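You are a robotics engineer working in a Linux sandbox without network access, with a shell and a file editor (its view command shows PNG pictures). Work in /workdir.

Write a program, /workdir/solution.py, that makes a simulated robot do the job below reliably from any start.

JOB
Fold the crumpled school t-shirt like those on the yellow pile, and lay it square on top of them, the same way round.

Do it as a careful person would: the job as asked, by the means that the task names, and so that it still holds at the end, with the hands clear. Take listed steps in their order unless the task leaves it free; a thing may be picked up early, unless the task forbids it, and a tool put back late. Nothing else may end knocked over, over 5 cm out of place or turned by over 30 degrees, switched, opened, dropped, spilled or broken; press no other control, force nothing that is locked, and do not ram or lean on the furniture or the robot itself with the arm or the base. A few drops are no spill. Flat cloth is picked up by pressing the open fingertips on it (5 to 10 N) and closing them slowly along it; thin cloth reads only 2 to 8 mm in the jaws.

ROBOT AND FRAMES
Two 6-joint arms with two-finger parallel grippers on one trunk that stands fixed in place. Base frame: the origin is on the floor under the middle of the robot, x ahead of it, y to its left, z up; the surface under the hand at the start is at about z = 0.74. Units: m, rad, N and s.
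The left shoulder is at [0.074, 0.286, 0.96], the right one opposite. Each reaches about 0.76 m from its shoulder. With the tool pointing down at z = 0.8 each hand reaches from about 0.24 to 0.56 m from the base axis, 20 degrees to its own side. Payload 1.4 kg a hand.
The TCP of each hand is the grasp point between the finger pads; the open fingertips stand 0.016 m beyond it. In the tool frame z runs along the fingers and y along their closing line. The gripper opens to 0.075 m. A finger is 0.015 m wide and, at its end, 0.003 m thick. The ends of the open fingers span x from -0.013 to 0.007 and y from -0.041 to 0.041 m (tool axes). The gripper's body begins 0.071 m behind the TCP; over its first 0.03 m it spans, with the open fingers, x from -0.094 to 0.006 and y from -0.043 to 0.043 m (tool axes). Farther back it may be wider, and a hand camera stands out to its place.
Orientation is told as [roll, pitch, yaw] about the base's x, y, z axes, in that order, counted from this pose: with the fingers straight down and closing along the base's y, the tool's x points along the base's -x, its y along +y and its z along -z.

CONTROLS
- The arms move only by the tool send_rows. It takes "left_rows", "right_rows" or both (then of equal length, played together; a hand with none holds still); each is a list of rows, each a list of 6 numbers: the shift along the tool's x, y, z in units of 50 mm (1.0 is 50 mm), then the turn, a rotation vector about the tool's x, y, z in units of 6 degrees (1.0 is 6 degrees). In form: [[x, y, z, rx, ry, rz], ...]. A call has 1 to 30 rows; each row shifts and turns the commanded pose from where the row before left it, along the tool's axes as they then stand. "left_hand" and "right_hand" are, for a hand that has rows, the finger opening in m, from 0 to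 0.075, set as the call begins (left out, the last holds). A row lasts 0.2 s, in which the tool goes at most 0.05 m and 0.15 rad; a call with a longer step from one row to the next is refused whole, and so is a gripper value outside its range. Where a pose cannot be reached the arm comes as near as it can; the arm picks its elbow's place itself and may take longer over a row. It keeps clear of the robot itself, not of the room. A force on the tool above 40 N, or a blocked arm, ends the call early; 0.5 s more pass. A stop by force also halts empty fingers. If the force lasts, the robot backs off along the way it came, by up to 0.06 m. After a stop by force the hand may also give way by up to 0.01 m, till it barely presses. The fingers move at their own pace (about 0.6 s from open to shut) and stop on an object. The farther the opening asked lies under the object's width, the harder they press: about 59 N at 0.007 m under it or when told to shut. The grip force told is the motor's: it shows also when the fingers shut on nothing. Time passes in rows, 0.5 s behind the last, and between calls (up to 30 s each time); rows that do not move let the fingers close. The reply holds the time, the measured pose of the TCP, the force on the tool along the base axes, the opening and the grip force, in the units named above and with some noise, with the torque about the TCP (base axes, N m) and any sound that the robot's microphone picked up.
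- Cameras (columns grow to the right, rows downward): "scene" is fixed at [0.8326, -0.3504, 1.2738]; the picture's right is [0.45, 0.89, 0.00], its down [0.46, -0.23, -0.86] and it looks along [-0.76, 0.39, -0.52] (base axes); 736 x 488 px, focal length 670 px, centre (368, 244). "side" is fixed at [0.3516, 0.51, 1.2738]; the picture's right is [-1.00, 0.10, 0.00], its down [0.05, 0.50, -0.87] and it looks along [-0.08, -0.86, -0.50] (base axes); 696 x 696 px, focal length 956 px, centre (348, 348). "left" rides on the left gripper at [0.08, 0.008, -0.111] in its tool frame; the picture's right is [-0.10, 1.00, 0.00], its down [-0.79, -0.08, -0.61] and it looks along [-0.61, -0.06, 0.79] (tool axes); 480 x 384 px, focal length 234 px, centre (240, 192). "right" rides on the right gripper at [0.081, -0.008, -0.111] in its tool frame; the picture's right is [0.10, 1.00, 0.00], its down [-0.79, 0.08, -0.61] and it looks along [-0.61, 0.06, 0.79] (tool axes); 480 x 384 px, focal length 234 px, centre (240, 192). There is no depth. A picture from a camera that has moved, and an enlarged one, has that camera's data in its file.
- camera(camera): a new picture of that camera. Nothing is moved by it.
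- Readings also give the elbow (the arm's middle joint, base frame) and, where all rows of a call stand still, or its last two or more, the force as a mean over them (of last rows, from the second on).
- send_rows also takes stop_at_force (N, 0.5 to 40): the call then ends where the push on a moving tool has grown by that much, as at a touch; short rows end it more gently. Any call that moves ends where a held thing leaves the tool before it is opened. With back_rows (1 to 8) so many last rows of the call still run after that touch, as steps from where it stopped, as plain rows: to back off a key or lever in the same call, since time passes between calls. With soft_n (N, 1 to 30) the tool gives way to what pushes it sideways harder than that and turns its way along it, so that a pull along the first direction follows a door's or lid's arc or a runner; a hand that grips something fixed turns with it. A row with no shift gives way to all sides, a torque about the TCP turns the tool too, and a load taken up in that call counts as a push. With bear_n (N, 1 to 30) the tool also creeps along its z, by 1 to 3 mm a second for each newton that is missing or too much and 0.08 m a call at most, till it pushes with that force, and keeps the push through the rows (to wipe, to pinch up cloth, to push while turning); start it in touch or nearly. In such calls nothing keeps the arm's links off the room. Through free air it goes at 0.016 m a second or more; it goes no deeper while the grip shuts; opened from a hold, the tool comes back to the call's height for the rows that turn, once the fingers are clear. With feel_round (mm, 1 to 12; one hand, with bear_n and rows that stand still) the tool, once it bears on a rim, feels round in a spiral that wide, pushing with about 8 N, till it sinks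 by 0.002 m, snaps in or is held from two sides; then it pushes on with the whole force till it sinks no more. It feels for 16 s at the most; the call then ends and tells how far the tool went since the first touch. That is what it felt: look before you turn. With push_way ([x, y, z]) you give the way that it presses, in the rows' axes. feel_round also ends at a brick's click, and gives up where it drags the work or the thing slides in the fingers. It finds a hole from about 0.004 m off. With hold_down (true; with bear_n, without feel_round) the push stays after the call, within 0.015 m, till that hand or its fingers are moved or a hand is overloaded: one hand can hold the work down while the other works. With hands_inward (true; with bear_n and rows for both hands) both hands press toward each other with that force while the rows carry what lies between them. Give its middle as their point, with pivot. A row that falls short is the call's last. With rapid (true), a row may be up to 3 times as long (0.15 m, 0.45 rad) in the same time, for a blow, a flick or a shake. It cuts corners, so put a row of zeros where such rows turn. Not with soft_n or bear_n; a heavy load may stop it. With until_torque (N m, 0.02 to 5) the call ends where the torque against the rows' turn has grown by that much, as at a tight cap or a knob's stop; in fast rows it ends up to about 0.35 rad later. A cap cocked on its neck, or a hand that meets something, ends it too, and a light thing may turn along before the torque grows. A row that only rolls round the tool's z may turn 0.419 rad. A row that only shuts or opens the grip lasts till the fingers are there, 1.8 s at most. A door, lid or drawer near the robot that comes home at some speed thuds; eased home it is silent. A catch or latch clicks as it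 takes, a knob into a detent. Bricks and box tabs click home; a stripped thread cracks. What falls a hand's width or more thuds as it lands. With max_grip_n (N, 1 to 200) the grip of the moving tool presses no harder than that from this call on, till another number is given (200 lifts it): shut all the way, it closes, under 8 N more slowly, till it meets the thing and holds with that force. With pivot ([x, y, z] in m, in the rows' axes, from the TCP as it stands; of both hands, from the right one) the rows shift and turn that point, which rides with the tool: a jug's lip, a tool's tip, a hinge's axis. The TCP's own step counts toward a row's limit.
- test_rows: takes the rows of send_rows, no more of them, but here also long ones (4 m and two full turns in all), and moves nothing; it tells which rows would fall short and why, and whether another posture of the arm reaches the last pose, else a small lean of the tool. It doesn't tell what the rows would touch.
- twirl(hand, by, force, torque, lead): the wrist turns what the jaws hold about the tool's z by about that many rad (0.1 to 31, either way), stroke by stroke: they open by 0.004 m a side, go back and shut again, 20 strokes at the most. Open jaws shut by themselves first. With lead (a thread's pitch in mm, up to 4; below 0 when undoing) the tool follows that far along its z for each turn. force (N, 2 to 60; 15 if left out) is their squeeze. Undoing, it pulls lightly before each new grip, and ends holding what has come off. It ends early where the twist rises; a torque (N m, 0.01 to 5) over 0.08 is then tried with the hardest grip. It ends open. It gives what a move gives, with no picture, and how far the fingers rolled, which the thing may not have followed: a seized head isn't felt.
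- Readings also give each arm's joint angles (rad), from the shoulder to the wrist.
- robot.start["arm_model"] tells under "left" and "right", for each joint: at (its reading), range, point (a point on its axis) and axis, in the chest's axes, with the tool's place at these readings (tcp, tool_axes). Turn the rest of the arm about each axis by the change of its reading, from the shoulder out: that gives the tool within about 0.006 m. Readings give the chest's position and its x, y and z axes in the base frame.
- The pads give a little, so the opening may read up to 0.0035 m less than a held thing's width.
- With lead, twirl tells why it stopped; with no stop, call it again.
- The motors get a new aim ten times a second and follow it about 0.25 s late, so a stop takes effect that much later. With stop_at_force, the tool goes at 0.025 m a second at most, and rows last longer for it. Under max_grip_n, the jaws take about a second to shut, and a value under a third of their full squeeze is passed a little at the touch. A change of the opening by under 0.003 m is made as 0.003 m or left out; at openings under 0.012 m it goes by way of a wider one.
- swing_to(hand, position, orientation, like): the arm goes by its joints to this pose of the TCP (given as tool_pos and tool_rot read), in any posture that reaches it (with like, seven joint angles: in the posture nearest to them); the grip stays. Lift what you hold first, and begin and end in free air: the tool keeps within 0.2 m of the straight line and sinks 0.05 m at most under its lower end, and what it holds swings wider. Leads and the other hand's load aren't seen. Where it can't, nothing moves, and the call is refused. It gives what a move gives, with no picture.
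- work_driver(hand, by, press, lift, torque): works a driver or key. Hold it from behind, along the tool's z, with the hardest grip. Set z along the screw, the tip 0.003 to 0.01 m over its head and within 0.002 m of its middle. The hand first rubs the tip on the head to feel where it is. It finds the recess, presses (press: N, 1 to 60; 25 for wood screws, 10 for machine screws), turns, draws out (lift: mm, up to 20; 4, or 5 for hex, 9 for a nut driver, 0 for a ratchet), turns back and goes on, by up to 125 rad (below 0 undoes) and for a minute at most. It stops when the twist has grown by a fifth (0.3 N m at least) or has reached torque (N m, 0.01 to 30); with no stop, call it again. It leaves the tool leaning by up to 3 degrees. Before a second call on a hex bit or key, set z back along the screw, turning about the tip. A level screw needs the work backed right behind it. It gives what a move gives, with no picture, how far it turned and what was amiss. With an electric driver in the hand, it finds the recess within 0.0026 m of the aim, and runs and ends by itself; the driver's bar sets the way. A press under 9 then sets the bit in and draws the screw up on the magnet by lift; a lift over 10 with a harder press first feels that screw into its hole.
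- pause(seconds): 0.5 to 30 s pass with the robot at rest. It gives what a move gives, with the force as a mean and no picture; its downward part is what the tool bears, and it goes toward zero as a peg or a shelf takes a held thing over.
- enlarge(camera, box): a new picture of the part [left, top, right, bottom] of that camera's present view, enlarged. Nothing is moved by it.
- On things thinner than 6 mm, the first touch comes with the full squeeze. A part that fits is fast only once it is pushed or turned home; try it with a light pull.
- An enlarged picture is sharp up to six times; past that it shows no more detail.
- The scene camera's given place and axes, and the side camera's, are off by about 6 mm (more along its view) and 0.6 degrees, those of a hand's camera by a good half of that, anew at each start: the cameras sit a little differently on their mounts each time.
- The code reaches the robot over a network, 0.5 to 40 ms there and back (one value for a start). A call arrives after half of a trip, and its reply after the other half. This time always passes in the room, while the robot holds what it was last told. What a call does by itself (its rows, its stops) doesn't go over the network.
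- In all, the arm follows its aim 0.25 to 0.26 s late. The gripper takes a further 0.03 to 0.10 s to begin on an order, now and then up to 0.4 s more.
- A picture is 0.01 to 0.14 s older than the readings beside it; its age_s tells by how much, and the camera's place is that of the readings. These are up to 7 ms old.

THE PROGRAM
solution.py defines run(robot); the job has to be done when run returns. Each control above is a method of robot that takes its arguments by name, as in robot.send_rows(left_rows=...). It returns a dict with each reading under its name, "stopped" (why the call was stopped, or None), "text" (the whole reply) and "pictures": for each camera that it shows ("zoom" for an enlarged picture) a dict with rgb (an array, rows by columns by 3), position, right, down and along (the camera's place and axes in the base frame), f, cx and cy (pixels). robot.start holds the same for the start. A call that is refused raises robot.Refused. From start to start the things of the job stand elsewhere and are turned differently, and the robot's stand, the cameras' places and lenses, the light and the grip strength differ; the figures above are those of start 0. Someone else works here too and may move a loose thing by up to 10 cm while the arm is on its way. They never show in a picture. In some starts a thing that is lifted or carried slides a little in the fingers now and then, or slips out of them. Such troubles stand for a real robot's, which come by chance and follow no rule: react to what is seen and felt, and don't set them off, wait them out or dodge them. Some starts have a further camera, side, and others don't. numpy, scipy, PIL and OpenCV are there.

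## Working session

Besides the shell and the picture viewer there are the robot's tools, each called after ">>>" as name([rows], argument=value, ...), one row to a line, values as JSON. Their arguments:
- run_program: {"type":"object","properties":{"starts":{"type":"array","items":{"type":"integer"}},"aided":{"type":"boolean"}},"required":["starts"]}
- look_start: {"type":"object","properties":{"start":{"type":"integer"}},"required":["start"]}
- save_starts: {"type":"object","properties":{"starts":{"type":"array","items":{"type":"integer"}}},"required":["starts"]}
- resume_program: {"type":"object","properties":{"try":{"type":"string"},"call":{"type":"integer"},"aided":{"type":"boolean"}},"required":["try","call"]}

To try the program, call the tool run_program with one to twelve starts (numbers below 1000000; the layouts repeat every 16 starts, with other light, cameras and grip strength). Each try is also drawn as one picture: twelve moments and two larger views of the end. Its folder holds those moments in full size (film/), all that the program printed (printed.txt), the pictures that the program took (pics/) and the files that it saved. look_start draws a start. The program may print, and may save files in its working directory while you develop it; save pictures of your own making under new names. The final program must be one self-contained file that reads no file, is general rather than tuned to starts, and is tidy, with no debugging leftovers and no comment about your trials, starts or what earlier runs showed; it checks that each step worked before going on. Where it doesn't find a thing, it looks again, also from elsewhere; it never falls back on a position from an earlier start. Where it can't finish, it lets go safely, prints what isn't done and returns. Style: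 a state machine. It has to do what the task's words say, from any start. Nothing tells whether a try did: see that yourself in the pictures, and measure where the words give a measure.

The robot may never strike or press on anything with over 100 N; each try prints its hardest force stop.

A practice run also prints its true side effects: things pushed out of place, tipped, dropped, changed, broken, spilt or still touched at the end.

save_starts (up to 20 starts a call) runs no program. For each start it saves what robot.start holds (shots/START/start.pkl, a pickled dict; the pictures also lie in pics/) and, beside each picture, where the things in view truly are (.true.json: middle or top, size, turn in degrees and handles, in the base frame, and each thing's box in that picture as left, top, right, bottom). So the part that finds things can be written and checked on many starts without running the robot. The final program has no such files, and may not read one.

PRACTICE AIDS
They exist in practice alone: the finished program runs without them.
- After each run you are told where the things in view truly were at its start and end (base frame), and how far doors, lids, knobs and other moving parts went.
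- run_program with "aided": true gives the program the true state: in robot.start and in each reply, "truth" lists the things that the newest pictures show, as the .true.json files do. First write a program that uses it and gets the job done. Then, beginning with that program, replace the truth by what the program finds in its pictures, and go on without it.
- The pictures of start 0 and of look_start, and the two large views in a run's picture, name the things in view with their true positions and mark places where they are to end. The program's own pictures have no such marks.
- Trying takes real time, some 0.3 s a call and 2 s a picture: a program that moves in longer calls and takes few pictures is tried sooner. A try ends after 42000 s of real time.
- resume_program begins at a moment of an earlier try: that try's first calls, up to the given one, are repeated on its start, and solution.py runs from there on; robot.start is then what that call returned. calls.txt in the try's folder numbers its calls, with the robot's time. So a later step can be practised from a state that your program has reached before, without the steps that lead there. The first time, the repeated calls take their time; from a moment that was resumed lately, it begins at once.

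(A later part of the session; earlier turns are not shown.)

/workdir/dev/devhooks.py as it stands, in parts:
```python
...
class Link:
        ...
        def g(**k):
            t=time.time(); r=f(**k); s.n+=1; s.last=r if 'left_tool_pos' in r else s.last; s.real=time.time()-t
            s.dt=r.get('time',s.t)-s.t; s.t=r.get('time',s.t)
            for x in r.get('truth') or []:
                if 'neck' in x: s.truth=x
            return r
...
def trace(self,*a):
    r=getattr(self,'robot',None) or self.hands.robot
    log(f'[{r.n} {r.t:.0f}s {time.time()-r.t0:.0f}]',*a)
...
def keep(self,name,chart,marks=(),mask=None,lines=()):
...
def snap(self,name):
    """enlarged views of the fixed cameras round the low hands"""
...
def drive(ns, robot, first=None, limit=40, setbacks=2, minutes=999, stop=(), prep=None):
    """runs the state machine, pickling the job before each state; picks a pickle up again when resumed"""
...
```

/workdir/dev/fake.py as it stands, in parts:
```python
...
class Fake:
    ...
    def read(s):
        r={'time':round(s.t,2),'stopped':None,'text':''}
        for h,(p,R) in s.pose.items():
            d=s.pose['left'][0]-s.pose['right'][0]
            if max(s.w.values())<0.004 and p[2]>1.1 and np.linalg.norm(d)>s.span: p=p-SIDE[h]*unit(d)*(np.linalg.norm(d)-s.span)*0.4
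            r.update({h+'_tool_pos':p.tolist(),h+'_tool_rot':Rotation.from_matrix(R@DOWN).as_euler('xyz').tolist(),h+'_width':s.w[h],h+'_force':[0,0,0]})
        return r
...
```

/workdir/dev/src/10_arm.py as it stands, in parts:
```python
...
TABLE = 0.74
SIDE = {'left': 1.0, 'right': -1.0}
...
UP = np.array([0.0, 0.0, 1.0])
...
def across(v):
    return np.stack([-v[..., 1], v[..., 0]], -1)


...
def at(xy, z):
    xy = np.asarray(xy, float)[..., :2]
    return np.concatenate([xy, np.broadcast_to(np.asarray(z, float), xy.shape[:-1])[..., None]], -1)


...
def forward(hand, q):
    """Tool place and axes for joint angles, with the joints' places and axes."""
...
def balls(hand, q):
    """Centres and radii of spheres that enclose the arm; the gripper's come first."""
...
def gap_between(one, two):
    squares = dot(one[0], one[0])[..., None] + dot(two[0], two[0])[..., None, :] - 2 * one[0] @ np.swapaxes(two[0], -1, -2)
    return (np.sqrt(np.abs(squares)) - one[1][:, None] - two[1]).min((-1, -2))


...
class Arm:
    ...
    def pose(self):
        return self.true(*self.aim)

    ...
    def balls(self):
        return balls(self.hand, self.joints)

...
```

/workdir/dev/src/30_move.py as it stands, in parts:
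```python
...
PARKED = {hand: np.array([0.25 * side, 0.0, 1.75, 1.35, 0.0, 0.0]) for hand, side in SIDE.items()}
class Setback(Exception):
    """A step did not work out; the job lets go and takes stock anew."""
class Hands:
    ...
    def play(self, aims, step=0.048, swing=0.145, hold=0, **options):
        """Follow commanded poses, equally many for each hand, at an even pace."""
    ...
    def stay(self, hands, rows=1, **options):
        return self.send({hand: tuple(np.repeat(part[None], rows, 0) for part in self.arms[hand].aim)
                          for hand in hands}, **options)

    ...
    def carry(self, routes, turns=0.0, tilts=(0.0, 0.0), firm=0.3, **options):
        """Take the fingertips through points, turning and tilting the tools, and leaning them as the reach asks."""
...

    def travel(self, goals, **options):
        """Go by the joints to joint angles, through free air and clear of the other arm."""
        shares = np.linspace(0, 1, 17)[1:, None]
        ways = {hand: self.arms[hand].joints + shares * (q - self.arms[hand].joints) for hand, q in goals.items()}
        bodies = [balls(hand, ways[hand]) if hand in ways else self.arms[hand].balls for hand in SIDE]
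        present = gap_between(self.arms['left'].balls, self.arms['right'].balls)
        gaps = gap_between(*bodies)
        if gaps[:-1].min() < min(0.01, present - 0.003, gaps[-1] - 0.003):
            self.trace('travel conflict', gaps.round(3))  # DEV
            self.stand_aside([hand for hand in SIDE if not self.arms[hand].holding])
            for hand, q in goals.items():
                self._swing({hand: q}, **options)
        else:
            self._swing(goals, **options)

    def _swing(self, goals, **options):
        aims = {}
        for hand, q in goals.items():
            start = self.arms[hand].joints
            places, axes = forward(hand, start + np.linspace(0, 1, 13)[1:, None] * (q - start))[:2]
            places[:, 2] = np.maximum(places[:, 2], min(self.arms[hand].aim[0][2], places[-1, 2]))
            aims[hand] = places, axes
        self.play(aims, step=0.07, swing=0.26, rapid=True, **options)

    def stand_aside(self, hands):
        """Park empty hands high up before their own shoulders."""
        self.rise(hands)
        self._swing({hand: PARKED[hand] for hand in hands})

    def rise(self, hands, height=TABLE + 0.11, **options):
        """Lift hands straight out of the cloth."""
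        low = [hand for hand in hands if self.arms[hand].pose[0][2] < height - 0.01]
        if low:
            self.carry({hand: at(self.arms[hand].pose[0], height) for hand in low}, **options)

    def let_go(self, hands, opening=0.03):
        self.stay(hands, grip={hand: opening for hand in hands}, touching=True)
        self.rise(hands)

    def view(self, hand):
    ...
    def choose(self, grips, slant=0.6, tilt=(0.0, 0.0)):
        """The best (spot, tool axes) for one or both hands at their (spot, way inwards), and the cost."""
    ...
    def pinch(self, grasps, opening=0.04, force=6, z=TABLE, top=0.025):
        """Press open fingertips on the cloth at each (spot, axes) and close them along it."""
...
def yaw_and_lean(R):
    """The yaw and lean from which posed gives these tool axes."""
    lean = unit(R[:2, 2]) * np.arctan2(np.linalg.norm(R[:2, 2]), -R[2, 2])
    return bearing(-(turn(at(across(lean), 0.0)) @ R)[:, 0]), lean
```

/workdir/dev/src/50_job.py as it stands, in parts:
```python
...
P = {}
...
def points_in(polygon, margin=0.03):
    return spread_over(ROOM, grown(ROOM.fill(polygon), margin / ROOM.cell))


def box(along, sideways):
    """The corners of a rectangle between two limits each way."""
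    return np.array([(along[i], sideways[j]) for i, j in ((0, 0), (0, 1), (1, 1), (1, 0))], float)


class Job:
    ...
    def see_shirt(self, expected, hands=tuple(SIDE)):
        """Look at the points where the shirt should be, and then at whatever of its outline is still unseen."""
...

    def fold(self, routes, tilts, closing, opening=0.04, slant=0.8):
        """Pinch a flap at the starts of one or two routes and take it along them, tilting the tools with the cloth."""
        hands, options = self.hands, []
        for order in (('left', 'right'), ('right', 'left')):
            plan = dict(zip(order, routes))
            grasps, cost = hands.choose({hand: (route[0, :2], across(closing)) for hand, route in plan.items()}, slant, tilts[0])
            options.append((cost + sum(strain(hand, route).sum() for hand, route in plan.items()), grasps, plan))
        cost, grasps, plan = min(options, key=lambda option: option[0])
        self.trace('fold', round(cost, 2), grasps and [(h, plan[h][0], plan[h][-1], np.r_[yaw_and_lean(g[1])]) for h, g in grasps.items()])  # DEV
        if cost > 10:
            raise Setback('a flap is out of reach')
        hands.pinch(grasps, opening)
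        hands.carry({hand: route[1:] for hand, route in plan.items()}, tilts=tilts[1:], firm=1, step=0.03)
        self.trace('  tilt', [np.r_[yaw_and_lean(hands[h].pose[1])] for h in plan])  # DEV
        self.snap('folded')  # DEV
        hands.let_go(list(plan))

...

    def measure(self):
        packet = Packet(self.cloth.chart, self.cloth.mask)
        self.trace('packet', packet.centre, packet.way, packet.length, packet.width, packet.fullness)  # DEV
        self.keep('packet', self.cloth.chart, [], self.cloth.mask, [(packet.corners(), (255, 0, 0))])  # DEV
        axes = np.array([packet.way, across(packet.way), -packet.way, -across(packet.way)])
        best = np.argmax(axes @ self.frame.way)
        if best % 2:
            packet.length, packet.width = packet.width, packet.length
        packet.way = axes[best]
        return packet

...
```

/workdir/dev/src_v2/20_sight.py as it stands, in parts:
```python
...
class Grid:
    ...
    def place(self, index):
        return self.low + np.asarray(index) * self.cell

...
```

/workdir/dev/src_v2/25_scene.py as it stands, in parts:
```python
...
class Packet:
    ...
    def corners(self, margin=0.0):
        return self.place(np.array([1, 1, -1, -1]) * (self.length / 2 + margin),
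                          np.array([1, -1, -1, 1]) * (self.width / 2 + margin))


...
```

View /tmp/v.png

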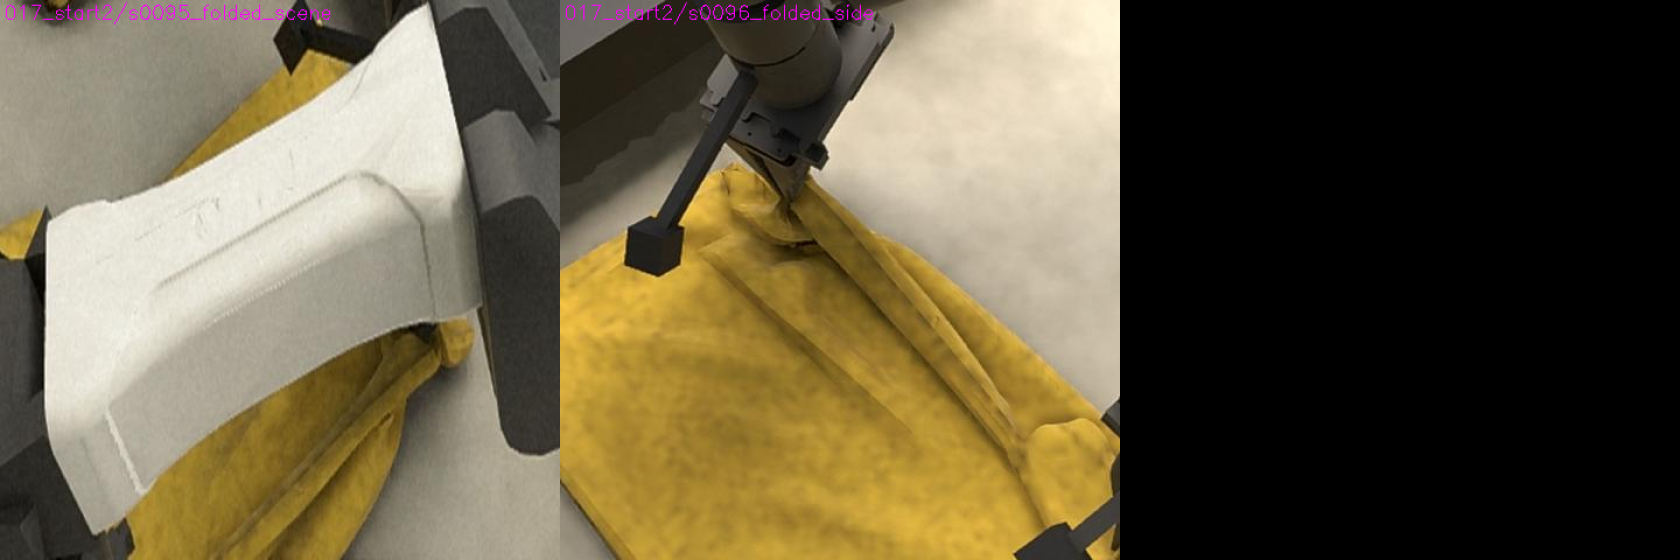

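```bash
cd /workdir; tail -2 runs/017_start2/log.txt | cut -c1-900; ls runs/017_start2 runs/017_start2/film; cat dev/src/10_arm.py
```

```text
   99 146.2s dt1.3 real2 l n6 tip[0.545 0.053 0.908] lag[  12.  -49. -100.] F[-6.3, 2.4, -2.3] w0.0746 | r n6 tip[0.289 0.067 0.902] lag[ -64.    6. -238.] F[0.8, 1.6, -0.2] w0.075 ['rapid', 'right_hand', 'left_hand'] [('right hand out of reach, approached as far as the arm can', 'row 2 (row 2: the arm would meet the other arm; short by 0.06 m and 0.227 rad)')]
[99 146s 231] END
runs/017_start2:
calls.txt
film
film.png
log.txt
pics
printed.txt
s0095_folded_scene.jpg
s0096_folded_side.jpg
solution.py
state_0099_fold_side.key
state_0099_fold_side.pkl

runs/017_start2/film:
00_124s.png
01_124s.png
02_132s.png
03_132s.png
04_132s.png
05_138s.png
06_138s.png
07_146s.png
08_146s.png
09_146s.png
10_146s.png
11_146s.png
import itertools

import cv2
import numpy as np
from scipy import ndimage, optimize
from scipy.spatial import distance
from scipy.spatial.transform import Rotation, Slerp

# ---------------------------------------------------------------- the arms

TABLE = 0.74
SIDE = {'left': 1.0, 'right': -1.0}
OTHER = {'left': 'right', 'right': 'left'}
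UP = np.array([0.0, 0.0, 1.0])
DOWN = np.diag([-1.0, 1.0, -1.0])
UPPER, FORE, FORE_BEND, WRIST, HAND, HAND_OFFSET = 0.264, 0.2522, 0.240, 0.0739, 0.1665, 0.0436
LIMITS = np.array([[-2.0, -1.536, 0.0, -1.536, -1.536, -2.059], [2.0, 2.059, 2.75, 1.536, 1.536, 2.059]])
FINGERTIP = np.array([-0.003, 0.0, 0.016])
HAND_CAMERA = np.array([0.08, 0.0, -0.111])
SHELF = np.array([[-0.15, -0.445, 0.79], [0.172, 0.445, 0.872]])
OPEN = 0.075
# Spheres (tool axes, radius) that enclose the gripper and its camera.
GRIPPER_BALLS = np.array([[-0.004, 0, -0.004, 0.016], [-0.015, 0, -0.035, 0.028], [-0.022, 0.022, -0.08, 0.032],
                          [-0.022, -0.022, -0.08, 0.032], [-0.068, 0.022, -0.078, 0.03], [-0.068, -0.022, -0.078, 0.03],
                          [-0.044, 0, -0.125, 0.04], [0.03, 0, -0.118, 0.016], [0.083, 0, -0.116, 0.024]])
# Spread of the arm's errors: six joint zeros, the wrist's give under the gripper's weight, the camera's mount.
ERROR_SPREAD = np.r_[np.radians([0.5, 0.25, 0.25, 2.7, 1.5, 2.1, 0.45]), [0.003] * 3, np.radians([0.28] * 3)]
MID_REACH = np.array([0.45, 0.3, 0.9])


def unit(v):
    v = np.asarray(v, float)
    return v / np.maximum(np.linalg.norm(v, axis=-1, keepdims=True), 1e-9)


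def dot(a, b):
    return (a * b).sum(-1)


def heading(angle):
    return np.stack([np.cos(angle), np.sin(angle)], -1)


def bearing(v):
    return np.arctan2(v[..., 1], v[..., 0])


def across(v):
    return np.stack([-v[..., 1], v[..., 0]], -1)


def wrap(angle, period=2 * np.pi):
    return (angle + period / 2) % period - period / 2


def at(xy, z):
    xy = np.asarray(xy, float)[..., :2]
    return np.concatenate([xy, np.broadcast_to(np.asarray(z, float), xy.shape[:-1])[..., None]], -1)


def turn(vector):
    vector = np.asarray(vector, float)
    return Rotation.from_rotvec(vector.reshape(-1, 3)).as_matrix().reshape(vector.shape + (3,))


def shoulder_axis(hand):
    return np.array([0.06, 0.3 * SIDE[hand], 0.96])


def posed(yaw, lean=(0.0, 0.0)):
    """Fingers down and turned by yaw, then swung by the length of lean towards its direction."""
    yaw = np.asarray(yaw, float)
    return turn(at(-across(np.asarray(lean, float)), 0.0)) @ turn(yaw[..., None] * UP) @ DOWN


def forward(hand, q):
    """Tool place and axes for joint angles, with the joints' places and axes."""
    out, side = at(heading(q[..., 0]), 0.0), at(across(heading(q[..., 0])), 0.0)

    def link(angle):
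        return np.sin(angle)[..., None] * out + np.cos(angle)[..., None] * UP

    pitch = q[..., 1:4].sum(-1)
    base = shoulder_axis(hand) + 0 * out
    shoulder = base + 0.02 * out
    elbow = shoulder + UPPER * link(q[..., 1])
    wrist = elbow + FORE * link(q[..., 1] + q[..., 2] - FORE_BEND)
    centre = wrist + WRIST * link(pitch)
    hinge = link(pitch + np.pi / 2)
    z = np.cos(q[..., 4:5]) * link(pitch) + np.sin(q[..., 4:5]) * side
    x = np.cos(q[..., 5:6]) * hinge + np.sin(q[..., 5:6]) * np.cross(z, hinge)
    places = np.stack([base, shoulder, elbow, wrist, centre, centre], -2)
    axes = np.stack([UP + 0 * out, side, side, side, hinge, z], -2)
    return centre + HAND * z + HAND_OFFSET * x, np.stack([x, np.cross(z, x), z], -1), places, axes


def inverse(hand, p, R):
    """Joint angles for a tool pose, and how far they stay inside the arm's range."""
    x, z = R[..., 0], R[..., 2]
    w = p - HAND * z - HAND_OFFSET * x - shoulder_axis(hand)
    swing = bearing(w)
    out, side = at(heading(swing), 0.0), at(across(heading(swing)), 0.0)
    pitch = wrap(np.arctan2(dot(z, out), z[..., 2]) - 2.2) + 2.2
    r = np.hypot(w[..., 0], w[..., 1]) - 0.02 - WRIST * np.sin(pitch)
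    h = w[..., 2] - WRIST * np.cos(pitch)
    span = np.hypot(r, h)
    bend = np.arccos(np.clip((span ** 2 - UPPER ** 2 - FORE ** 2) / (2 * UPPER * FORE), -1, 1))
    shoulder = np.arctan2(r, h) - np.arctan2(FORE * np.sin(bend), UPPER + FORE * np.cos(bend))
    hinge = np.cos(pitch)[..., None] * out - np.sin(pitch)[..., None] * UP
    q = np.stack([swing, shoulder, bend + FORE_BEND, pitch - shoulder - bend - FORE_BEND,
                  np.arcsin(np.clip(dot(z, side), -1, 1)), np.arctan2(dot(np.cross(hinge, x), z), dot(hinge, x))], -1)
    inside = np.minimum(q - LIMITS[0], LIMITS[1] - q).min(-1)
    return q, np.minimum(inside, 10 * (UPPER + FORE - span))


def balls(hand, q):
    """Centres and radii of spheres that enclose the arm; the gripper's come first."""
    p, R, places, axes = forward(hand, q)
    shoulder, elbow, wrist, centre = (places[..., k, :] for k in (1, 2, 3, 4))
    links = [centre, centre - 0.05 * axes[..., 4, :], (wrist + centre) / 2]
    links += [wrist + (elbow - wrist) * s for s in np.linspace(0, 1, 6)]
    links += [elbow + (shoulder - elbow) * s for s in np.linspace(0.2, 1.3, 6)]
    gripper = p[..., None, :] + np.einsum('...ij,kj->...ki', R, GRIPPER_BALLS[:, :3])
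    return (np.concatenate([gripper, np.stack(links, -2)], -2),
            np.r_[GRIPPER_BALLS[:, 3], [0.043] * 3, [0.048] * 6, [0.04] * 6])


def gap_between(one, two):
    squares = dot(one[0], one[0])[..., None] + dot(two[0], two[0])[..., None, :] - 2 * one[0] @ np.swapaxes(two[0], -1, -2)
    return (np.sqrt(np.abs(squares)) - one[1][:, None] - two[1]).min((-1, -2))


def own_gap(hand, q):
    """Least distance of the hand from the shelf, the mast, the table and its own upper arm."""
    centres, radii = balls(hand, q)
    near, size = centres[..., :12, :], radii[:12]
    shelf = np.linalg.norm(np.maximum(np.maximum(SHELF[0] - near, near - SHELF[1]), 0), axis=-1) - size
    mast = np.linalg.norm(centres[..., :2] - [-0.03, 0.0], axis=-1) - radii - 0.03
    table = near[..., 2:, 2] - size[2:] - TABLE
    arm = gap_between((centres[..., :9, :], radii[:9]), (centres[..., 15:, :], radii[15:]))
    return np.minimum(np.minimum(shelf.min(-1), mast.min(-1)), np.minimum(table.min(-1), arm))


def shelf_distance(xy):
    return np.linalg.norm(np.maximum(np.maximum(SHELF[0, :2] - xy, xy - SHELF[1, :2]), 0), axis=-1)


def strain(hand, tips):
    """How hard fingertip places are for a hand: nothing when they are easy, and steeply rising beyond its reach."""
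    radius, height = np.linalg.norm(tips[..., :2] - shoulder_axis(hand)[:2], axis=-1), tips[..., 2] - TABLE
    farthest = np.interp(height, [0, 0.05, 0.1, 0.3, 0.45, 0.6], [0.68, 0.72, 0.75, 0.76, 0.72, 0.62])
    faults = (radius - farthest, np.interp(height, [0.3, 0.5], [0.18, 0.225]) - radius,
              np.interp(height, [0.1, 0.3], [0.065, 0.035]) - shelf_distance(tips[..., :2]))
    return (radius - np.clip(radius, 0.3, 0.5)) ** 2 + 10 * np.maximum(faults, 0).sum(0)


def joint_effects(hand, p, R):
    """How an error of each joint, and the wrist's give, shift and turn the tool."""
    _, _, places, axes = forward(hand, inverse(hand, p, R)[0])
    effects = np.concatenate([np.cross(axes, p[..., None, :] - places), axes], -1)
    lever = places[..., 4, :] + 0.047 * R[..., 2] - places[..., 3, :]
    torque = dot(axes[..., 3, :], np.cross(lever, -11.8 * UP))
    return np.concatenate([effects, effects[..., 3:4, :] * torque[..., None, None]], -2)


def error_basis(hand, p, R):
    """How each of the arm's errors shifts and turns the tool (or its camera); at mid reach its place reads true."""
    joints = joint_effects(hand, p, R)
    joints[..., :3] -= joint_effects(hand, MID_REACH * [1, SIDE[hand], 1], DOWN)[:, :3]
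    tool = np.swapaxes(R, -1, -2)
    mount = np.concatenate([np.concatenate([tool, 0 * tool], -1),
                            np.concatenate([np.cross(tool, -(R @ HAND_CAMERA)[..., None, :]), tool], -1)], -2)
    return np.swapaxes(np.concatenate([joints, mount], -2), -1, -2)


class Arm:
    """One arm: its commanded pose, and the map between poses as read and true fingertip poses."""

    def __init__(self, hand, reading):
        self.hand = hand
        self.errors = np.zeros(len(ERROR_SPREAD))
        self.note(reading)
        self.aim = self.read
        self.unsure = True
        self.holding = False
        self.white = None

    def note(self, reading):
        angles = reading[self.hand + '_tool_rot']
        self.read = np.array(reading[self.hand + '_tool_pos']), Rotation.from_euler('xyz', angles).as_matrix() @ DOWN
        self.width = reading[self.hand + '_width']

    def _offset(self, p, R):
        return error_basis(self.hand, p, R)[..., :7] @ self.errors[:7]

    def true(self, p, R):
        d = self._offset(p, R)
        R = turn(d[..., 3:]) @ R
        return p + d[..., :3] + R @ FINGERTIP, R

    def command(self, tip, R):
        p = tip - R @ FINGERTIP
        aim = p, R
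        for _ in range(2):
            d = self._offset(*aim)
            aim = p - d[..., :3], turn(-d[..., 3:]) @ R
        return aim

    def solve(self, tip, R):
        """Joint angles for true fingertip poses and their slack: below zero a pose cannot be taken."""
        tip, R = np.broadcast_arrays(tip[..., None], R)
        q, inside = inverse(self.hand, *self.command(tip[..., 0], R))
        return q, np.minimum(inside - 0.05, 10 * own_gap(self.hand, q))

    @property
    def pose(self):
        return self.true(*self.aim)

    @property
    def tip(self):
        return self.true(*self.read)[0]

    @property
    def joints(self):
        return inverse(self.hand, *self.aim)[0]

    @property
    def balls(self):
        return balls(self.hand, self.joints)

    def axes_along(self, first, tips, yaws, tilts, firm, other):
        """Tool axes for a path, and their cost: in reach, clear of the other arm, steady, near these yaws and tilts."""
        leans, shares = np.radians(np.r_[-20:91:10, -15:31:15, -15:31:15]), np.repeat([0, 0.5, 1], [12, 4, 4])
        outward = unit(tips[:, :2] - shoulder_axis(self.hand)[:2])
        turns = np.repeat(np.radians(np.arange(-120, 121, 15)), len(leans))
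        leans = np.tile(shares[:, None] * tilts[:, None] + leans[:, None] * outward[:, None], (len(turns) // len(leans), 1))
        options = posed(yaws[:, None] + turns, leans)
        joints, slack = self.solve(tips[:, None], options)
        costs = 100 * np.maximum(0.02 - slack, 0) + 0.3 * ((leans - tilts[:, None]) ** 2).sum(-1) + firm * turns ** 2
        if other is not None:
            centres, radii = balls(self.hand, joints)
            gaps = gap_between((centres[..., :15, :], radii[:15]), (other[0][..., None, :18, :], other[1][:18]))
            costs += 30 * np.maximum(0.025 - gaps, 0)
        totals, before, choices = np.zeros(1), self.solve(tips[0], first)[0][None], []
        for q, cost in zip(joints, costs):
            steps = totals[:, None] + distance.cdist(before[:, 3:], q[:, 3:], 'sqeuclidean')
            choices.append(steps.argmin(0))
            totals, before = steps.min(0) + cost, q
        picks = [totals.argmin()]
        for choice in choices[:0:-1]:
            picks.append(choice[picks[-1]])
        return options[np.arange(len(tips)), picks[::-1]], totals.min()
```

View /workdir/runs/017_start2/film.png

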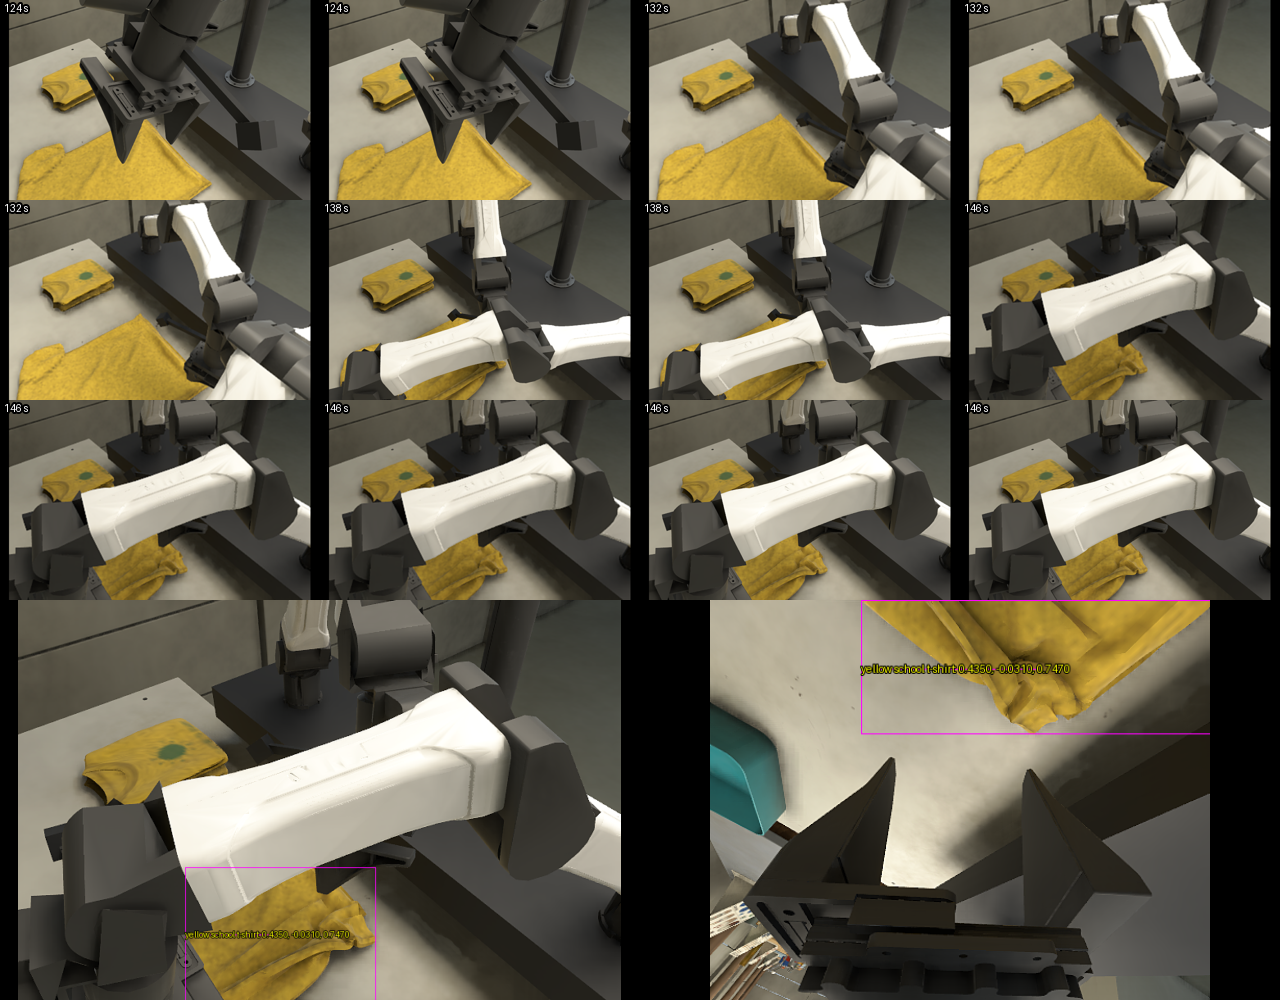

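```bash
cd /workdir; cp -r dev/src dev/src_v3
python - <<'E'
import re
p='dev/src/30_move.py'; s=open(p).read()
a=s.index('    def travel(self'); b=s.index('    def rise(self')
s=s[:a]+'''    def travel(self, goals, **options):
        """Go by the joints to joint angles, on the shortest of several ways that keeps the arms apart."""
        now = {hand: arm.joints for hand, arm in self.arms.items()}
        last = {**now, **goals}
        free = [hand for hand in SIDE if not self.arms[hand].holding]
        parked = {**now, **{hand: PARKED[hand] for hand in free}}

        def spread(posture):
            return {hand: np.r_[(q[0] + PARKED[hand][0]) / 2, q[1:]] if hand in free else q for hand, q in posture.items()}

        def legs(one, two):
            return [[two]] + [[{**one, hand: two[hand]}, two] for hand in SIDE]

        plans = legs(now, last) + [[spread(now), last], [spread(last), last], [spread(now), spread(last), last]]
        plans += [out + back for out in legs(now, parked) for back in legs(parked, last)]
        options_, shares = [], np.linspace(0, 1, 13)[:, None]
        for plan in plans:
            ways = {hand: np.concatenate([one[hand] + shares * (two[hand] - one[hand]) for one, two in zip([now] + plan, plan)])
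                    for hand in SIDE}
            gaps = gap_between(*(balls(hand, ways[hand]) for hand in SIDE))
            length = np.abs(np.diff(np.hstack(list(ways.values())), axis=0)).max(1).sum()
            options_.append((length + 500 * max(min(0.02, gaps[0], gaps[-1]) - gaps.min(), 0), len(options_), ways))
        cost, index, ways = min(options_)
        if index:  # DEV
            self.trace('travel plan', index, round(cost, 1))  # DEV
        aims = {}
        for hand, way in ways.items():
            if hand in goals or np.ptp(way, axis=0).any():
                places, axes = forward(hand, way[1:])[:2]
                places[:, 2] = np.maximum(places[:, 2], min(self.arms[hand].aim[0][2], places[-1, 2]))
                aims[hand] = places, axes
        self.play(aims, step=0.07, swing=0.26, rapid=True, **options)

    def stand_aside(self, hands):
        """Park empty hands high up before their own shoulders."""
        self.rise(hands)
        self.travel({hand: PARKED[hand] for hand in hands})

'''.replace('options_','ranked')+s[b:]
open(p,'w').write(s)

p='dev/src/50_job.py'; s=open(p).read()
a=s.index('    def fold(self'); b=s.index('    def measure(self')
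s=s[:a]+'''    def tuck(self, ends, out, height, beyond=0.0, opening=0.04):
        """Pinch both ends of a crease, lift it till the flap outside it hangs, and lay it back with the flap beneath."""
        hands = self.hands
        options = [hands.choose({hand: (end, across(out) * 1.0) for hand, end in zip(SIDE, ends[::order])}) for order in (1, -1)] if 0 else \\
            [hands.choose({hand: (end, across(out)) for hand, end in zip(SIDE, ends[::order])}, 0.35) for order in (1, -1)]
        grasps, cost = min(options, key=lambda option: option[1])
        self.trace('tuck', round(cost, 2), grasps and [(h, g[0], np.r_[yaw_and_lean(g[1])]) for h, g in grasps.items()])  # DEV
        if cost > 10:
            raise Setback('a crease is out of reach')
        hands.pinch(grasps, opening)
        arc = np.array([(-0.12, 0.2), (-0.45, 0.68), (-0.9, 1.0), (-0.65, 0.93), (-0.35, 0.65), (-0.15, 0.35), (0, 0)]) * height
        arc[3:] += np.outer([0, 0.4, 0.8, 1], (beyond - 0.015, 0)) + np.outer([0, 0, 0, 1], (0, P.get('land', 0.016)))
        routes = {hand: at(spot + arc[:, :1] * out, TABLE + arc[:, 1]) for hand, (spot, _) in grasps.items()}
        tilts = -out * np.array([0, 0, 0, 0.2, 0.4, 0.5, 0.6])[:, None]
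        if P.get('snap'):  # DEV
            hands.carry({hand: route[:3] for hand, route in routes.items()}, tilts=tilts[:3], firm=2, step=0.04)  # DEV
            self.snap('lifted')  # DEV
            routes, tilts = {hand: route[3:] for hand, route in routes.items()}, tilts[3:]  # DEV
        hands.carry(routes, tilts=tilts, firm=2, step=0.035)
        self.trace('  tilt', [np.r_[yaw_and_lean(hands[h].pose[1])] for h in SIDE])  # DEV
        self.snap('tucked')  # DEV
        hands.stay(SIDE, grip={hand: 0.025 for hand in SIDE}, touching=True)
        hands.carry({hand: [route[-1] + at(0.025 * out, 0.012), route[-1] + at(0.035 * out, 0.09)] for hand, route in routes.items()},
                    tilts=tilts[-1], firm=2, step=0.03)

    def fold_side(self):
        """Tuck one side under, sleeve and all."""
        frame, side = self.frame, self.sides.pop(0)
        line = self.pile.width / 2 + 0.003
        self.tuck(frame.place(np.array([(0.025, side * line), (0.365, side * line)])), side * frame.axes[1],
                  0.155 if self.sides else 0.14)
        self.see_shirt(points_in(frame.place(box((0, 0.41), (-0.17, 0.17)))))
        self.keep('fold', self.cloth.chart, [], self.cloth.mask, [(frame.place(box((0, 0.41), (-line, line))), (0, 255, 0))])  # DEV
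        return self.fold_side if self.sides else self.fold_hem

'''.replace('''[hands.choose({hand: (end, across(out) * 1.0) for hand, end in zip(SIDE, ends[::order])}) for order in (1, -1)] if 0 else \\
            ''','')+s[b:]
open(p,'w').write(s)
E
cat > dev/exp3.py <<'E'
P['snap']=1
def run(robot):
    devhooks.drive(globals(),robot,'fold_side',limit=2,setbacks=0)
E
cat dev/dry.py dev/build.py; sed -n 1,71p dev/fake.py; ls runs/013_start2/*.pkl
```

```text
"""dry.py STATE.pkl state,state : kinematic dry run of states"""
import sys,os; A=sys.argv[1:]; sys.argv=['x','0']
src=open('/workdir/dev/fake.py').read()
exec(src[:src.index('f=Fake()')])
import devhooks,pickle
class U(pickle.Unpickler):
    def find_class(s,m,n): return ns[n] if n in ns and m not in('numpy','builtins') and isinstance(ns[n],type) else super().find_class(m,n)
job=U(open('/workdir/'+A[0],'rb')).load()[0]; f=Fake(); f.span=1
for h in SIDE: f.pose[h]=job.hands[h].aim; job.hands[h].white=np.array([190,180,160.])
job.hands.robot=devhooks.Link(f); Job.snap=Job.keep=Job.see_pile=lambda *a,**k:None
Job.see_shirt=lambda j,*a,**k: j.cloth
if 'prep' in ns: ns['prep'](job)
for s in A[1].split(','): getattr(job,s)()
print(''.join(l[:330].rstrip()+'\n' for l in open('log.txt') if len(A)>2 or not l.startswith('  ')).replace('np.float64','').replace('array',''))
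#!/usr/bin/env python3
"""build.py [final] [exp.py]: concatenates src into solution.py"""
import sys,glob,re
src=''.join(open(f).read().rstrip('\n')+'\n\n' for f in sorted(glob.glob('/workdir/dev/src/*.py'))).rstrip('\n')+'\n'
if 'final' in sys.argv:
    src=''.join(l for l in src.splitlines(True) if not l.rstrip().endswith('# DEV'))
else:
    src+="\nimport sys; sys.path.insert(0,'/workdir/dev')\nimport devhooks; devhooks.install(globals())\n"
    for a in sys.argv[1:]: src+=open(a).read()
open('/workdir/solution.py','w').write(src)
compile(src,'solution.py','exec')
"""kinematic stand-in: python dev/fake.py START  (runs solution.py on a flat picture of the table)"""
import sys,os,pickle,shutil; sys.path.insert(0,'/workdir/dev')
import numpy as np, cv2
S=int(sys.argv[1]); d=f'/tmp/fake_start{S}'; shutil.rmtree(d,ignore_errors=True); os.makedirs(d); os.chdir(d)
ns={'__name__':'solution'}; exec(compile(open('/workdir/solution.py').read(),'solution.py','exec'),ns); globals().update({k:v for k,v in ns.items() if k!='__name__'})
PILE={0:(.355,-.465,0),3:(.305,-.715,0),9:(.305,-.115,0),4:(.715,.305,90),13:(.815,.305,90),12:(.686,-.254,45),5:(.405,-.665,0)}[S]
G=Grid((-0.3,-1.2),(1.3,1.2),0.003); rng=np.random.default_rng(0)
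TEX=np.exp(blur(rng.normal(size=G.shape),2)*0.12)[...,None]*np.array([190,180,160])
w=heading(np.radians(PILE[2])); P=lambda a,b: np.array(PILE[:2])+np.multiply.outer(a,w)+np.multiply.outer(b,across(w))
rect=lambda a,b,c,e: P(np.array([a,a,b,b]),np.array([c,e,e,c]))
TEX[~G.fill(rect(-.18,.52,-.27,1.13))]*=0.45; TEX[G.fill(rect(.225,.485,.795,1.055))]=(50,110,110)
class Fake:
    class Refused(Exception): pass
    def __init__(s):
        s.pose={'left':(np.array([.27,.05,.98]),DOWN),'right':(np.array([.33,-.22,.98]),DOWN)}; s.w={h:.075 for h in SIDE}; s.t=0
        c=P(0.05,0.42); s.cloth=c+heading(np.linspace(0,6.2,9))*np.array([.1,.13,.08,.09,.1,.08,.1,.09,.1])[:,None]; s.corners=s.cloth[:4]; s.badge=None; s.span=0.47; s.start=s.read()
    def read(s):
        r={'time':round(s.t,2),'stopped':None,'text':''}
        for h,(p,R) in s.pose.items():
            d=s.pose['left'][0]-s.pose['right'][0]
            if max(s.w.values())<0.004 and p[2]>1.1 and np.linalg.norm(d)>s.span: p=p-SIDE[h]*unit(d)*(np.linalg.norm(d)-s.span)*0.4
            r.update({h+'_tool_pos':p.tolist(),h+'_tool_rot':Rotation.from_matrix(R@DOWN).as_euler('xyz').tolist(),h+'_width':s.w[h],h+'_force':[0,0,0]})
        return r
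    def send_rows(s,**k):
        n=0; lim=3 if k.get('rapid') else 1; track={}
        for h in SIDE:
            if h+'_rows' not in k: continue
            rows=np.array(k[h+'_rows']); n=len(rows); assert n<=30; track[h]=[]
            if h+'_hand' in k:
                if k[h+'_hand']>0 and s.w[h]<0.004: s.drop(h)
                s.w[h]=max(k[h+'_hand'],0.003)
            for row in rows:
                assert np.linalg.norm(row[:3])<=lim+1e-6 and np.linalg.norm(row[3:])*np.radians(6)<=0.15*lim+1e-6,row
                p,R=s.pose[h]; s.pose[h]=p+R@row[:3]*.05,R@turn(row[3:]*np.radians(6)); q,ins=inverse(h,*s.pose[h]); track[h].append(q)
                if ins<0 or own_gap(h,q)<-0.003: print('BAD',round(s.t,1),h,s.pose[h][0].round(3),q.round(2),round(ins,3),round(own_gap(h,q),3))
        b=[balls(h,np.array(track.get(h,[inverse(h,*s.pose[h])[0]]))) for h in SIDE]
        if gap_between(*b).min()<0: print('ARMS',round(s.t,1),gap_between(*b).min().round(3))
        s.t+=0.2*n+0.5
        return s.read()
    def drop(s,h): pass
    def camera(s,camera):
        p,R=s.pose[camera]; sd=SIDE[camera]; ax=np.array([[-0.1*sd,.995,0],[-.785,-.079*sd,-.615],[-.612,-.061*sd,.789]])@R.T; c=p+R@(HAND_CAMERA+[0,.008*sd,0])
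        uv=np.moveaxis(np.indices((384,480))[::-1],0,-1); rays=at((uv-[239.5,191.5])/233.6,1.0)@ax
        hit=lambda z: G.index(c+rays*((z-c[2])/np.minimum(rays[...,2:],-1e-3)))[...,::-1].astype('f4')
        T=TEX.copy(); T[G.fill(s.cloth)]=(170,140,50)
        if s.badge is not None: T[np.linalg.norm(G.xy-s.badge,axis=-1)<0.022]=(70,95,55)
        im=cv2.remap(T.astype('f4'),hit(TABLE),None,1)
        box=G.fill(rect(-.105,.105,-.087,.087)).astype('f4')
        for z in(.745,.76,.78): im[cv2.remap(box,hit(z),None,1)>.5]=(170,140,50)
        im[cv2.remap((np.linalg.norm(G.xy-P(-.035,0.),axis=-1)<.025).astype('f4'),hit(.78),None,1)>.5]=(70,95,55)
        r=s.read(); r['pictures']={camera:dict(rgb=im.astype('u1'),position=c,right=ax[0],down=ax[1],along=ax[2],f=233.6,cx=240,cy=192)}
        r['truth']=[dict(own_corners=at(s.corners,.74).tolist(),neck=at(s.corners[2:].mean(0),.74).tolist(),lies_open=0,top_z=0)]
        return r
f=Fake(); Job.snap=lambda *a:None
ls=Job.lay_side
def lay_side(j): f.span=0.33; return ls(j)
Job.lay_side=lay_side
see=Job.see_shirt
def see_shirt(j,*a,**k):
    fr=sys._getframe(1); name=fr.f_code.co_name; L=fr.f_locals; f.badge=None
    if name=='trail': f.cloth=L['site'].place([(0.28,0),(0,0.07),(-0.17,0),(0,-0.07)])
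    if name=='spread':
        if j.spreads==1: f.cloth=j.site.place([(0.22,0.26),(-0.1,0.1),(0.22,-0.26)])
        else: F=Frame(j.site.place((-0.15,0)),j.site.way); f.cloth=F.place(SHIRT); f.badge=F.place((0.28,0)) if S%2 else None
    if name=='lay_side':
        near=SIDE[j.sleeve_hand]; P=SHIRT*[1,near]; P[:,1]=np.maximum(P[:,1],-0.094 if j.folding else -0.18); f.cloth=j.frame.place(P*[1,near]); f.badge=None if j.folding else j.frame.place((0.28,0))
    if name=='fold_side': f.cloth=j.frame.place(box((0,0.405),(-0.092,0.092)))
    if name=='fold_hem': f.cloth=j.frame.place(box((0.19,0.405),(-0.092,0.092)))
    return see(j,*a,**k)
Job.see_shirt=see_shirt
ns['run'](f); print('robot time',f.t)
runs/013_start2/m0087_laid.pkl
runs/013_start2/state_0076_lay_flat.pkl
runs/013_start2/state_0087_check_lay.pkl
runs/013_start2/state_0087_fold_side.pkl
```

```bash
cd /workdir; cat dev/src/25_scene.py dev/src/40_shirt.py
```

```text
# ---------------------------------------------------------------- the table and the pile

ROOM = Grid((0.0, -1.0), (1.05, 1.0), 0.003)


def around(centre, reach, cell=0.002):
    return Grid(np.asarray(centre)[:2] - reach, np.asarray(centre)[:2] + reach, cell)


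def find_table(views, agreed):
    """Cells of the table's top, and those among them on which nothing but cloth lies."""
    votes = weight = 0
    for view in views:
        quality = view.quality(ROOM)
        votes = votes + quality * view.flat(view.cloth | view.pale & (view.light > 0.6), ROOM)
        weight = weight + quality
    labels, count = ndimage.label(grown(grown(votes > 0.55 * weight + 0.01, -4), 4))
    hits = np.bincount(ROOM.sample(labels, agreed, 0).astype(int), minlength=count + 2)
    bare = labels == 1 + np.argmax(hits[1:])
    table = ROOM.fill(cv2.convexHull(ROOM.outline(bare).astype(np.float32))[:, 0])
    return table, bare


def find_room(table, bare, cloth):
    """The free part of the table: bare or under the shirt, and a hand's width from other things."""
    free = bare | grown(cloth, 17) & table
    things = grown(table & ~free & (shelf_distance(ROOM.xy) > 0.06), -10)
    return grown(grown(free, 5), -5) & ~grown(things, 25)


def depth_in(mask, grid):
    """How far each cell lies inside a mask; below zero outside it."""
    return grid.cell * (ndimage.distance_transform_edt(mask) - ndimage.distance_transform_edt(~mask))


class Frame:
    """A place and a direction on the table; its coordinates run along that way and to the left of it."""

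    def __init__(self, origin, way):
        self.origin, self.way = np.array(origin, float), unit(way)
        self.axes = np.array([self.way, across(self.way)])

    def place(self, local):
        return self.origin + np.asarray(local) @ self.axes

    def above(self, local):
        """Points in the air from two coordinates and a height over the table."""
        local = np.asarray(local, float)
        return at(self.place(local[..., :2]), TABLE + local[..., 2])

    def local(self, xy):
        return (np.asarray(xy)[..., :2] - self.origin) @ self.axes.T


def beaded(corners, step=0.01):
    """Evenly spaced points along a chain of corners."""
    lengths = np.r_[0, np.cumsum(np.linalg.norm(np.diff(corners, axis=0), axis=1))]
    return np.stack([np.interp(np.arange(0, lengths[-1], step), lengths, column) for column in corners.T], -1)


def find_site(room, footprint, routes, liked=0.0, leeway=60):
    """The frame in which a footprint lies on the free table and the hands follow their routes most easily."""
    origins = ROOM.xy[::4, ::4][(room[::4, ::4] > 0.02) & (ROOM.xy[::4, ::4, 0] < 0.7)]
    footprint, best = beaded(np.r_[footprint, footprint[:1]], 0.05), (np.inf, None)
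    footprint = np.r_[footprint, (footprint[::3] + footprint.mean(0)) / 2]
    for offset in np.radians(np.arange(-leeway, leeway + 1, 10)):
        frame = Frame((0, 0), heading(liked + offset))
        margins = ROOM.sample(room, origins[:, None] + frame.place(footprint), 0)
        costs = 0.03 * offset ** 2 + (4 * np.maximum(0.008 - margins, 0) + 0.03 * np.maximum(0.04 - margins, 0)).sum(1)
        for hand, points in routes.items():
            costs += strain(hand, at(origins, 0.0)[:, None] + frame.above(points)).sum(1)
        if costs.min() < best[0]:
            best = costs.min(), Frame(origins[costs.argmin()], frame.way)
    return best[1], best[0]


class Packet:
    """A folded shirt seen from above: its middle, the way its collar points, and its length and width."""

    def __init__(self, chart, mask):
        grid = chart.grid
        self.outline = grid.outline(mask)
        cells = grid.xy[mask]
        angles = np.radians(np.arange(0, 90, 0.5))
        along, sideways = cells[::3] @ heading(angles).T, cells[::3] @ across(heading(angles)).T
        spans = [np.percentile(side, [2, 98], axis=0) for side in (along, sideways)]
        sizes = np.array([span[1] - span[0] for span in spans]) / 0.96
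        best = np.argmin(sizes.prod(0))
        axes = np.array([heading(angles[best]), across(heading(angles[best]))])
        self.centre = np.array([span[:, best].mean() for span in spans]) @ axes
        longer = np.argmax(sizes[:, best])
        self.length, self.width = sizes[longer, best], sizes[1 - longer, best]
        self.fullness = len(cells) * grid.cell ** 2 / (self.length * self.width)
        badge = grown(grown(chart.badge & mask, -0.008 / grid.cell), 0.008 / grid.cell)
        self.badge = grid.xy[badge].mean(0) if badge.any() else None
        self.way = axes[longer]
        if self.badge is not None and (self.badge - self.centre) @ self.way > 0:
            self.way = -self.way

    def place(self, along, sideways=0.0):
        return self.centre + np.multiply.outer(along, self.way) + np.multiply.outer(sideways, across(self.way))

    def corners(self, margin=0.0):
        return self.place(np.array([1, 1, -1, -1]) * (self.length / 2 + margin),
                          np.array([1, -1, -1, 1]) * (self.width / 2 + margin))


def badge_height(views, centre):
    """The height at which the views agree best on where the badge is."""
    grid = around(centre, 0.14, 0.004)
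    heights, scores = np.arange(TABLE + 0.01, TABLE + 0.11, 0.003), []
    for z in heights:
        badges = np.array([view.flat(view.badge & view.clear, grid, z) for view in views])
        badges = badges[badges.sum((1, 2)) > 25]
        scores.append((badges.sum(0) ** 2).sum() / badges.sum() if len(badges) > 1 else 0)
    return heights[np.argmax(scores)] if max(scores) > 1.3 else None


def find_stack(views, centre, top):
    """The outline of what lies stacked up to a height, its sides left out."""
    grid = around(centre, 0.24)
    chart = Map(views, grid, top - 0.004)
    chart.cloth &= Map(views, grid, TABLE + 0.008).cloth
    blobs = chart.blobs()
    if not blobs:
        return None
    stack = Packet(chart, min(blobs, key=lambda blob: np.linalg.norm(grid.xy[blob].mean(0) - centre)))
    stack.top, stack.chart = top, chart
    return stack


def find_pile(views, table):
    """The full rectangle with a badge on top among the patches of cloth."""
    chart = Map(views, ROOM, TABLE + 0.02)
    chart.cloth &= table
    stacks = []
    for blob in chart.blobs(0.015):
        centre = ROOM.xy[blob].mean(0)
        stacks.append(find_stack(views, centre, badge_height(views, centre) or TABLE + 0.04))
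    stacks = [stack for stack in stacks if stack and stack.fullness > 0.9]
    return max(stacks, key=lambda stack: stack.fullness + 0.1 * (stack.badge is not None), default=None)

# ---------------------------------------------------------------- the shirt


class Cloth:
    """The shirt as it lies: its cells, its outline, and how pointed each place of the outline is."""

    def __init__(self, chart, mask):
        self.chart, self.grid, self.mask = chart, chart.grid, mask
        self.outline = self.grid.outline(mask)
        self.centre = self.grid.xy[mask].mean(0)
        self.area = mask.sum() * self.grid.cell ** 2
        kernel = disc(0.035 / self.grid.cell).astype(np.float32)
        layers = cv2.filter2D(at(self.grid.xy, 1.0) * mask[..., None], -1, kernel / kernel.sum())
        sums = layers[tuple(np.round(self.grid.index(self.outline)).astype(int).T)]
        self.bluntness = sums[:, 2]
        self.inward = unit(sums[:, :2] / sums[:, 2:] - self.outline)

    def grip_at(self, index, depth=0.018):
        """The spot just inside a place of the outline, and the way inwards from there."""
        return self.outline[index] + depth * self.inward[index], self.inward[index]

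    def tip_towards(self, way, near=None, within=0.09):
        """The place of the outline that lies farthest along a way, among those near a point."""
        score = self.outline @ unit(way) - 0.03 * self.bluntness
        if near is not None:
            score -= 3 * np.maximum(np.linalg.norm(self.outline - near, axis=1) - within, 0)
        return np.argmax(score)


# The flat shirt: how far each corner lies from the hem and from the middle line.
HEM, ARMPIT, CUFF, SLEEVE, SHOULDER, COLLAR, NECK = HALF_SHIRT = np.array(
    [(0, 0.16), (0.265, 0.16), (0.25, 0.218), (0.338, 0.255), (0.378, 0.135), (0.408, 0.055), (0.39, 0)])
SHIRT = np.r_[HALF_SHIRT, HALF_SHIRT[-2::-1] * [1, -1]]


def match_shirt(cloth):
    """The frame in which the body of the pattern covers the cloth best, and how well, up to one."""
    grid, patch = around(cloth.centre, 0.5, 0.008), around((0, 0), 0.32, 0.008)
    mask = cloth.grid.sample(cloth.mask, grid.xy)
    best = 0, None
    for angle in np.radians(np.arange(0, 360, 5)):
        frame = Frame(-0.2 * heading(angle), heading(angle))
        along, sideways = np.moveaxis(np.abs(frame.local(patch.xy) + [0.05, 0]) - [0.05, 0], -1, 0)
        inside = patch.fill(frame.place(SHIRT))
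        weights = inside * np.where((along < 0.27) & (sideways < 0.16), 1.0, 0.5)
        weights -= 1.0 * (~inside & (along < 0.2) & (along > -0.05) & (sideways < 0.22))
        score = cv2.matchTemplate(mask, (weights / weights[inside].sum()).astype(np.float32), cv2.TM_CCORR)
        if score.max() > best[0]:
            corner = grid.place(np.unravel_index(score.argmax(), score.shape))
            best = score.max(), Frame(corner - patch.low + frame.origin, frame.way)
    return best[1], best[0]


def settle(frame, cloth, points):
    """The frame adjusted so that points of the pattern lie on the cloth's outline, and how far each stays outside."""
    depth = -depth_in(cloth.mask, cloth.grid)

    def moved(change):
        return Frame(frame.origin + change[:2], heading(bearing(frame.way) + change[2] / 0.2))

    def misses(change):
        return cloth.grid.sample(depth, moved(change[:3] * 0.01).place(points))

    found = np.zeros(3)
    for scale in (0.03, 0.015):
        found = optimize.least_squares(misses, found, lambda x: optimize.approx_fprime(x, misses, 0.2),
                                       loss='cauchy', f_scale=scale).x
    return moved(found * 0.01), misses(found)
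```

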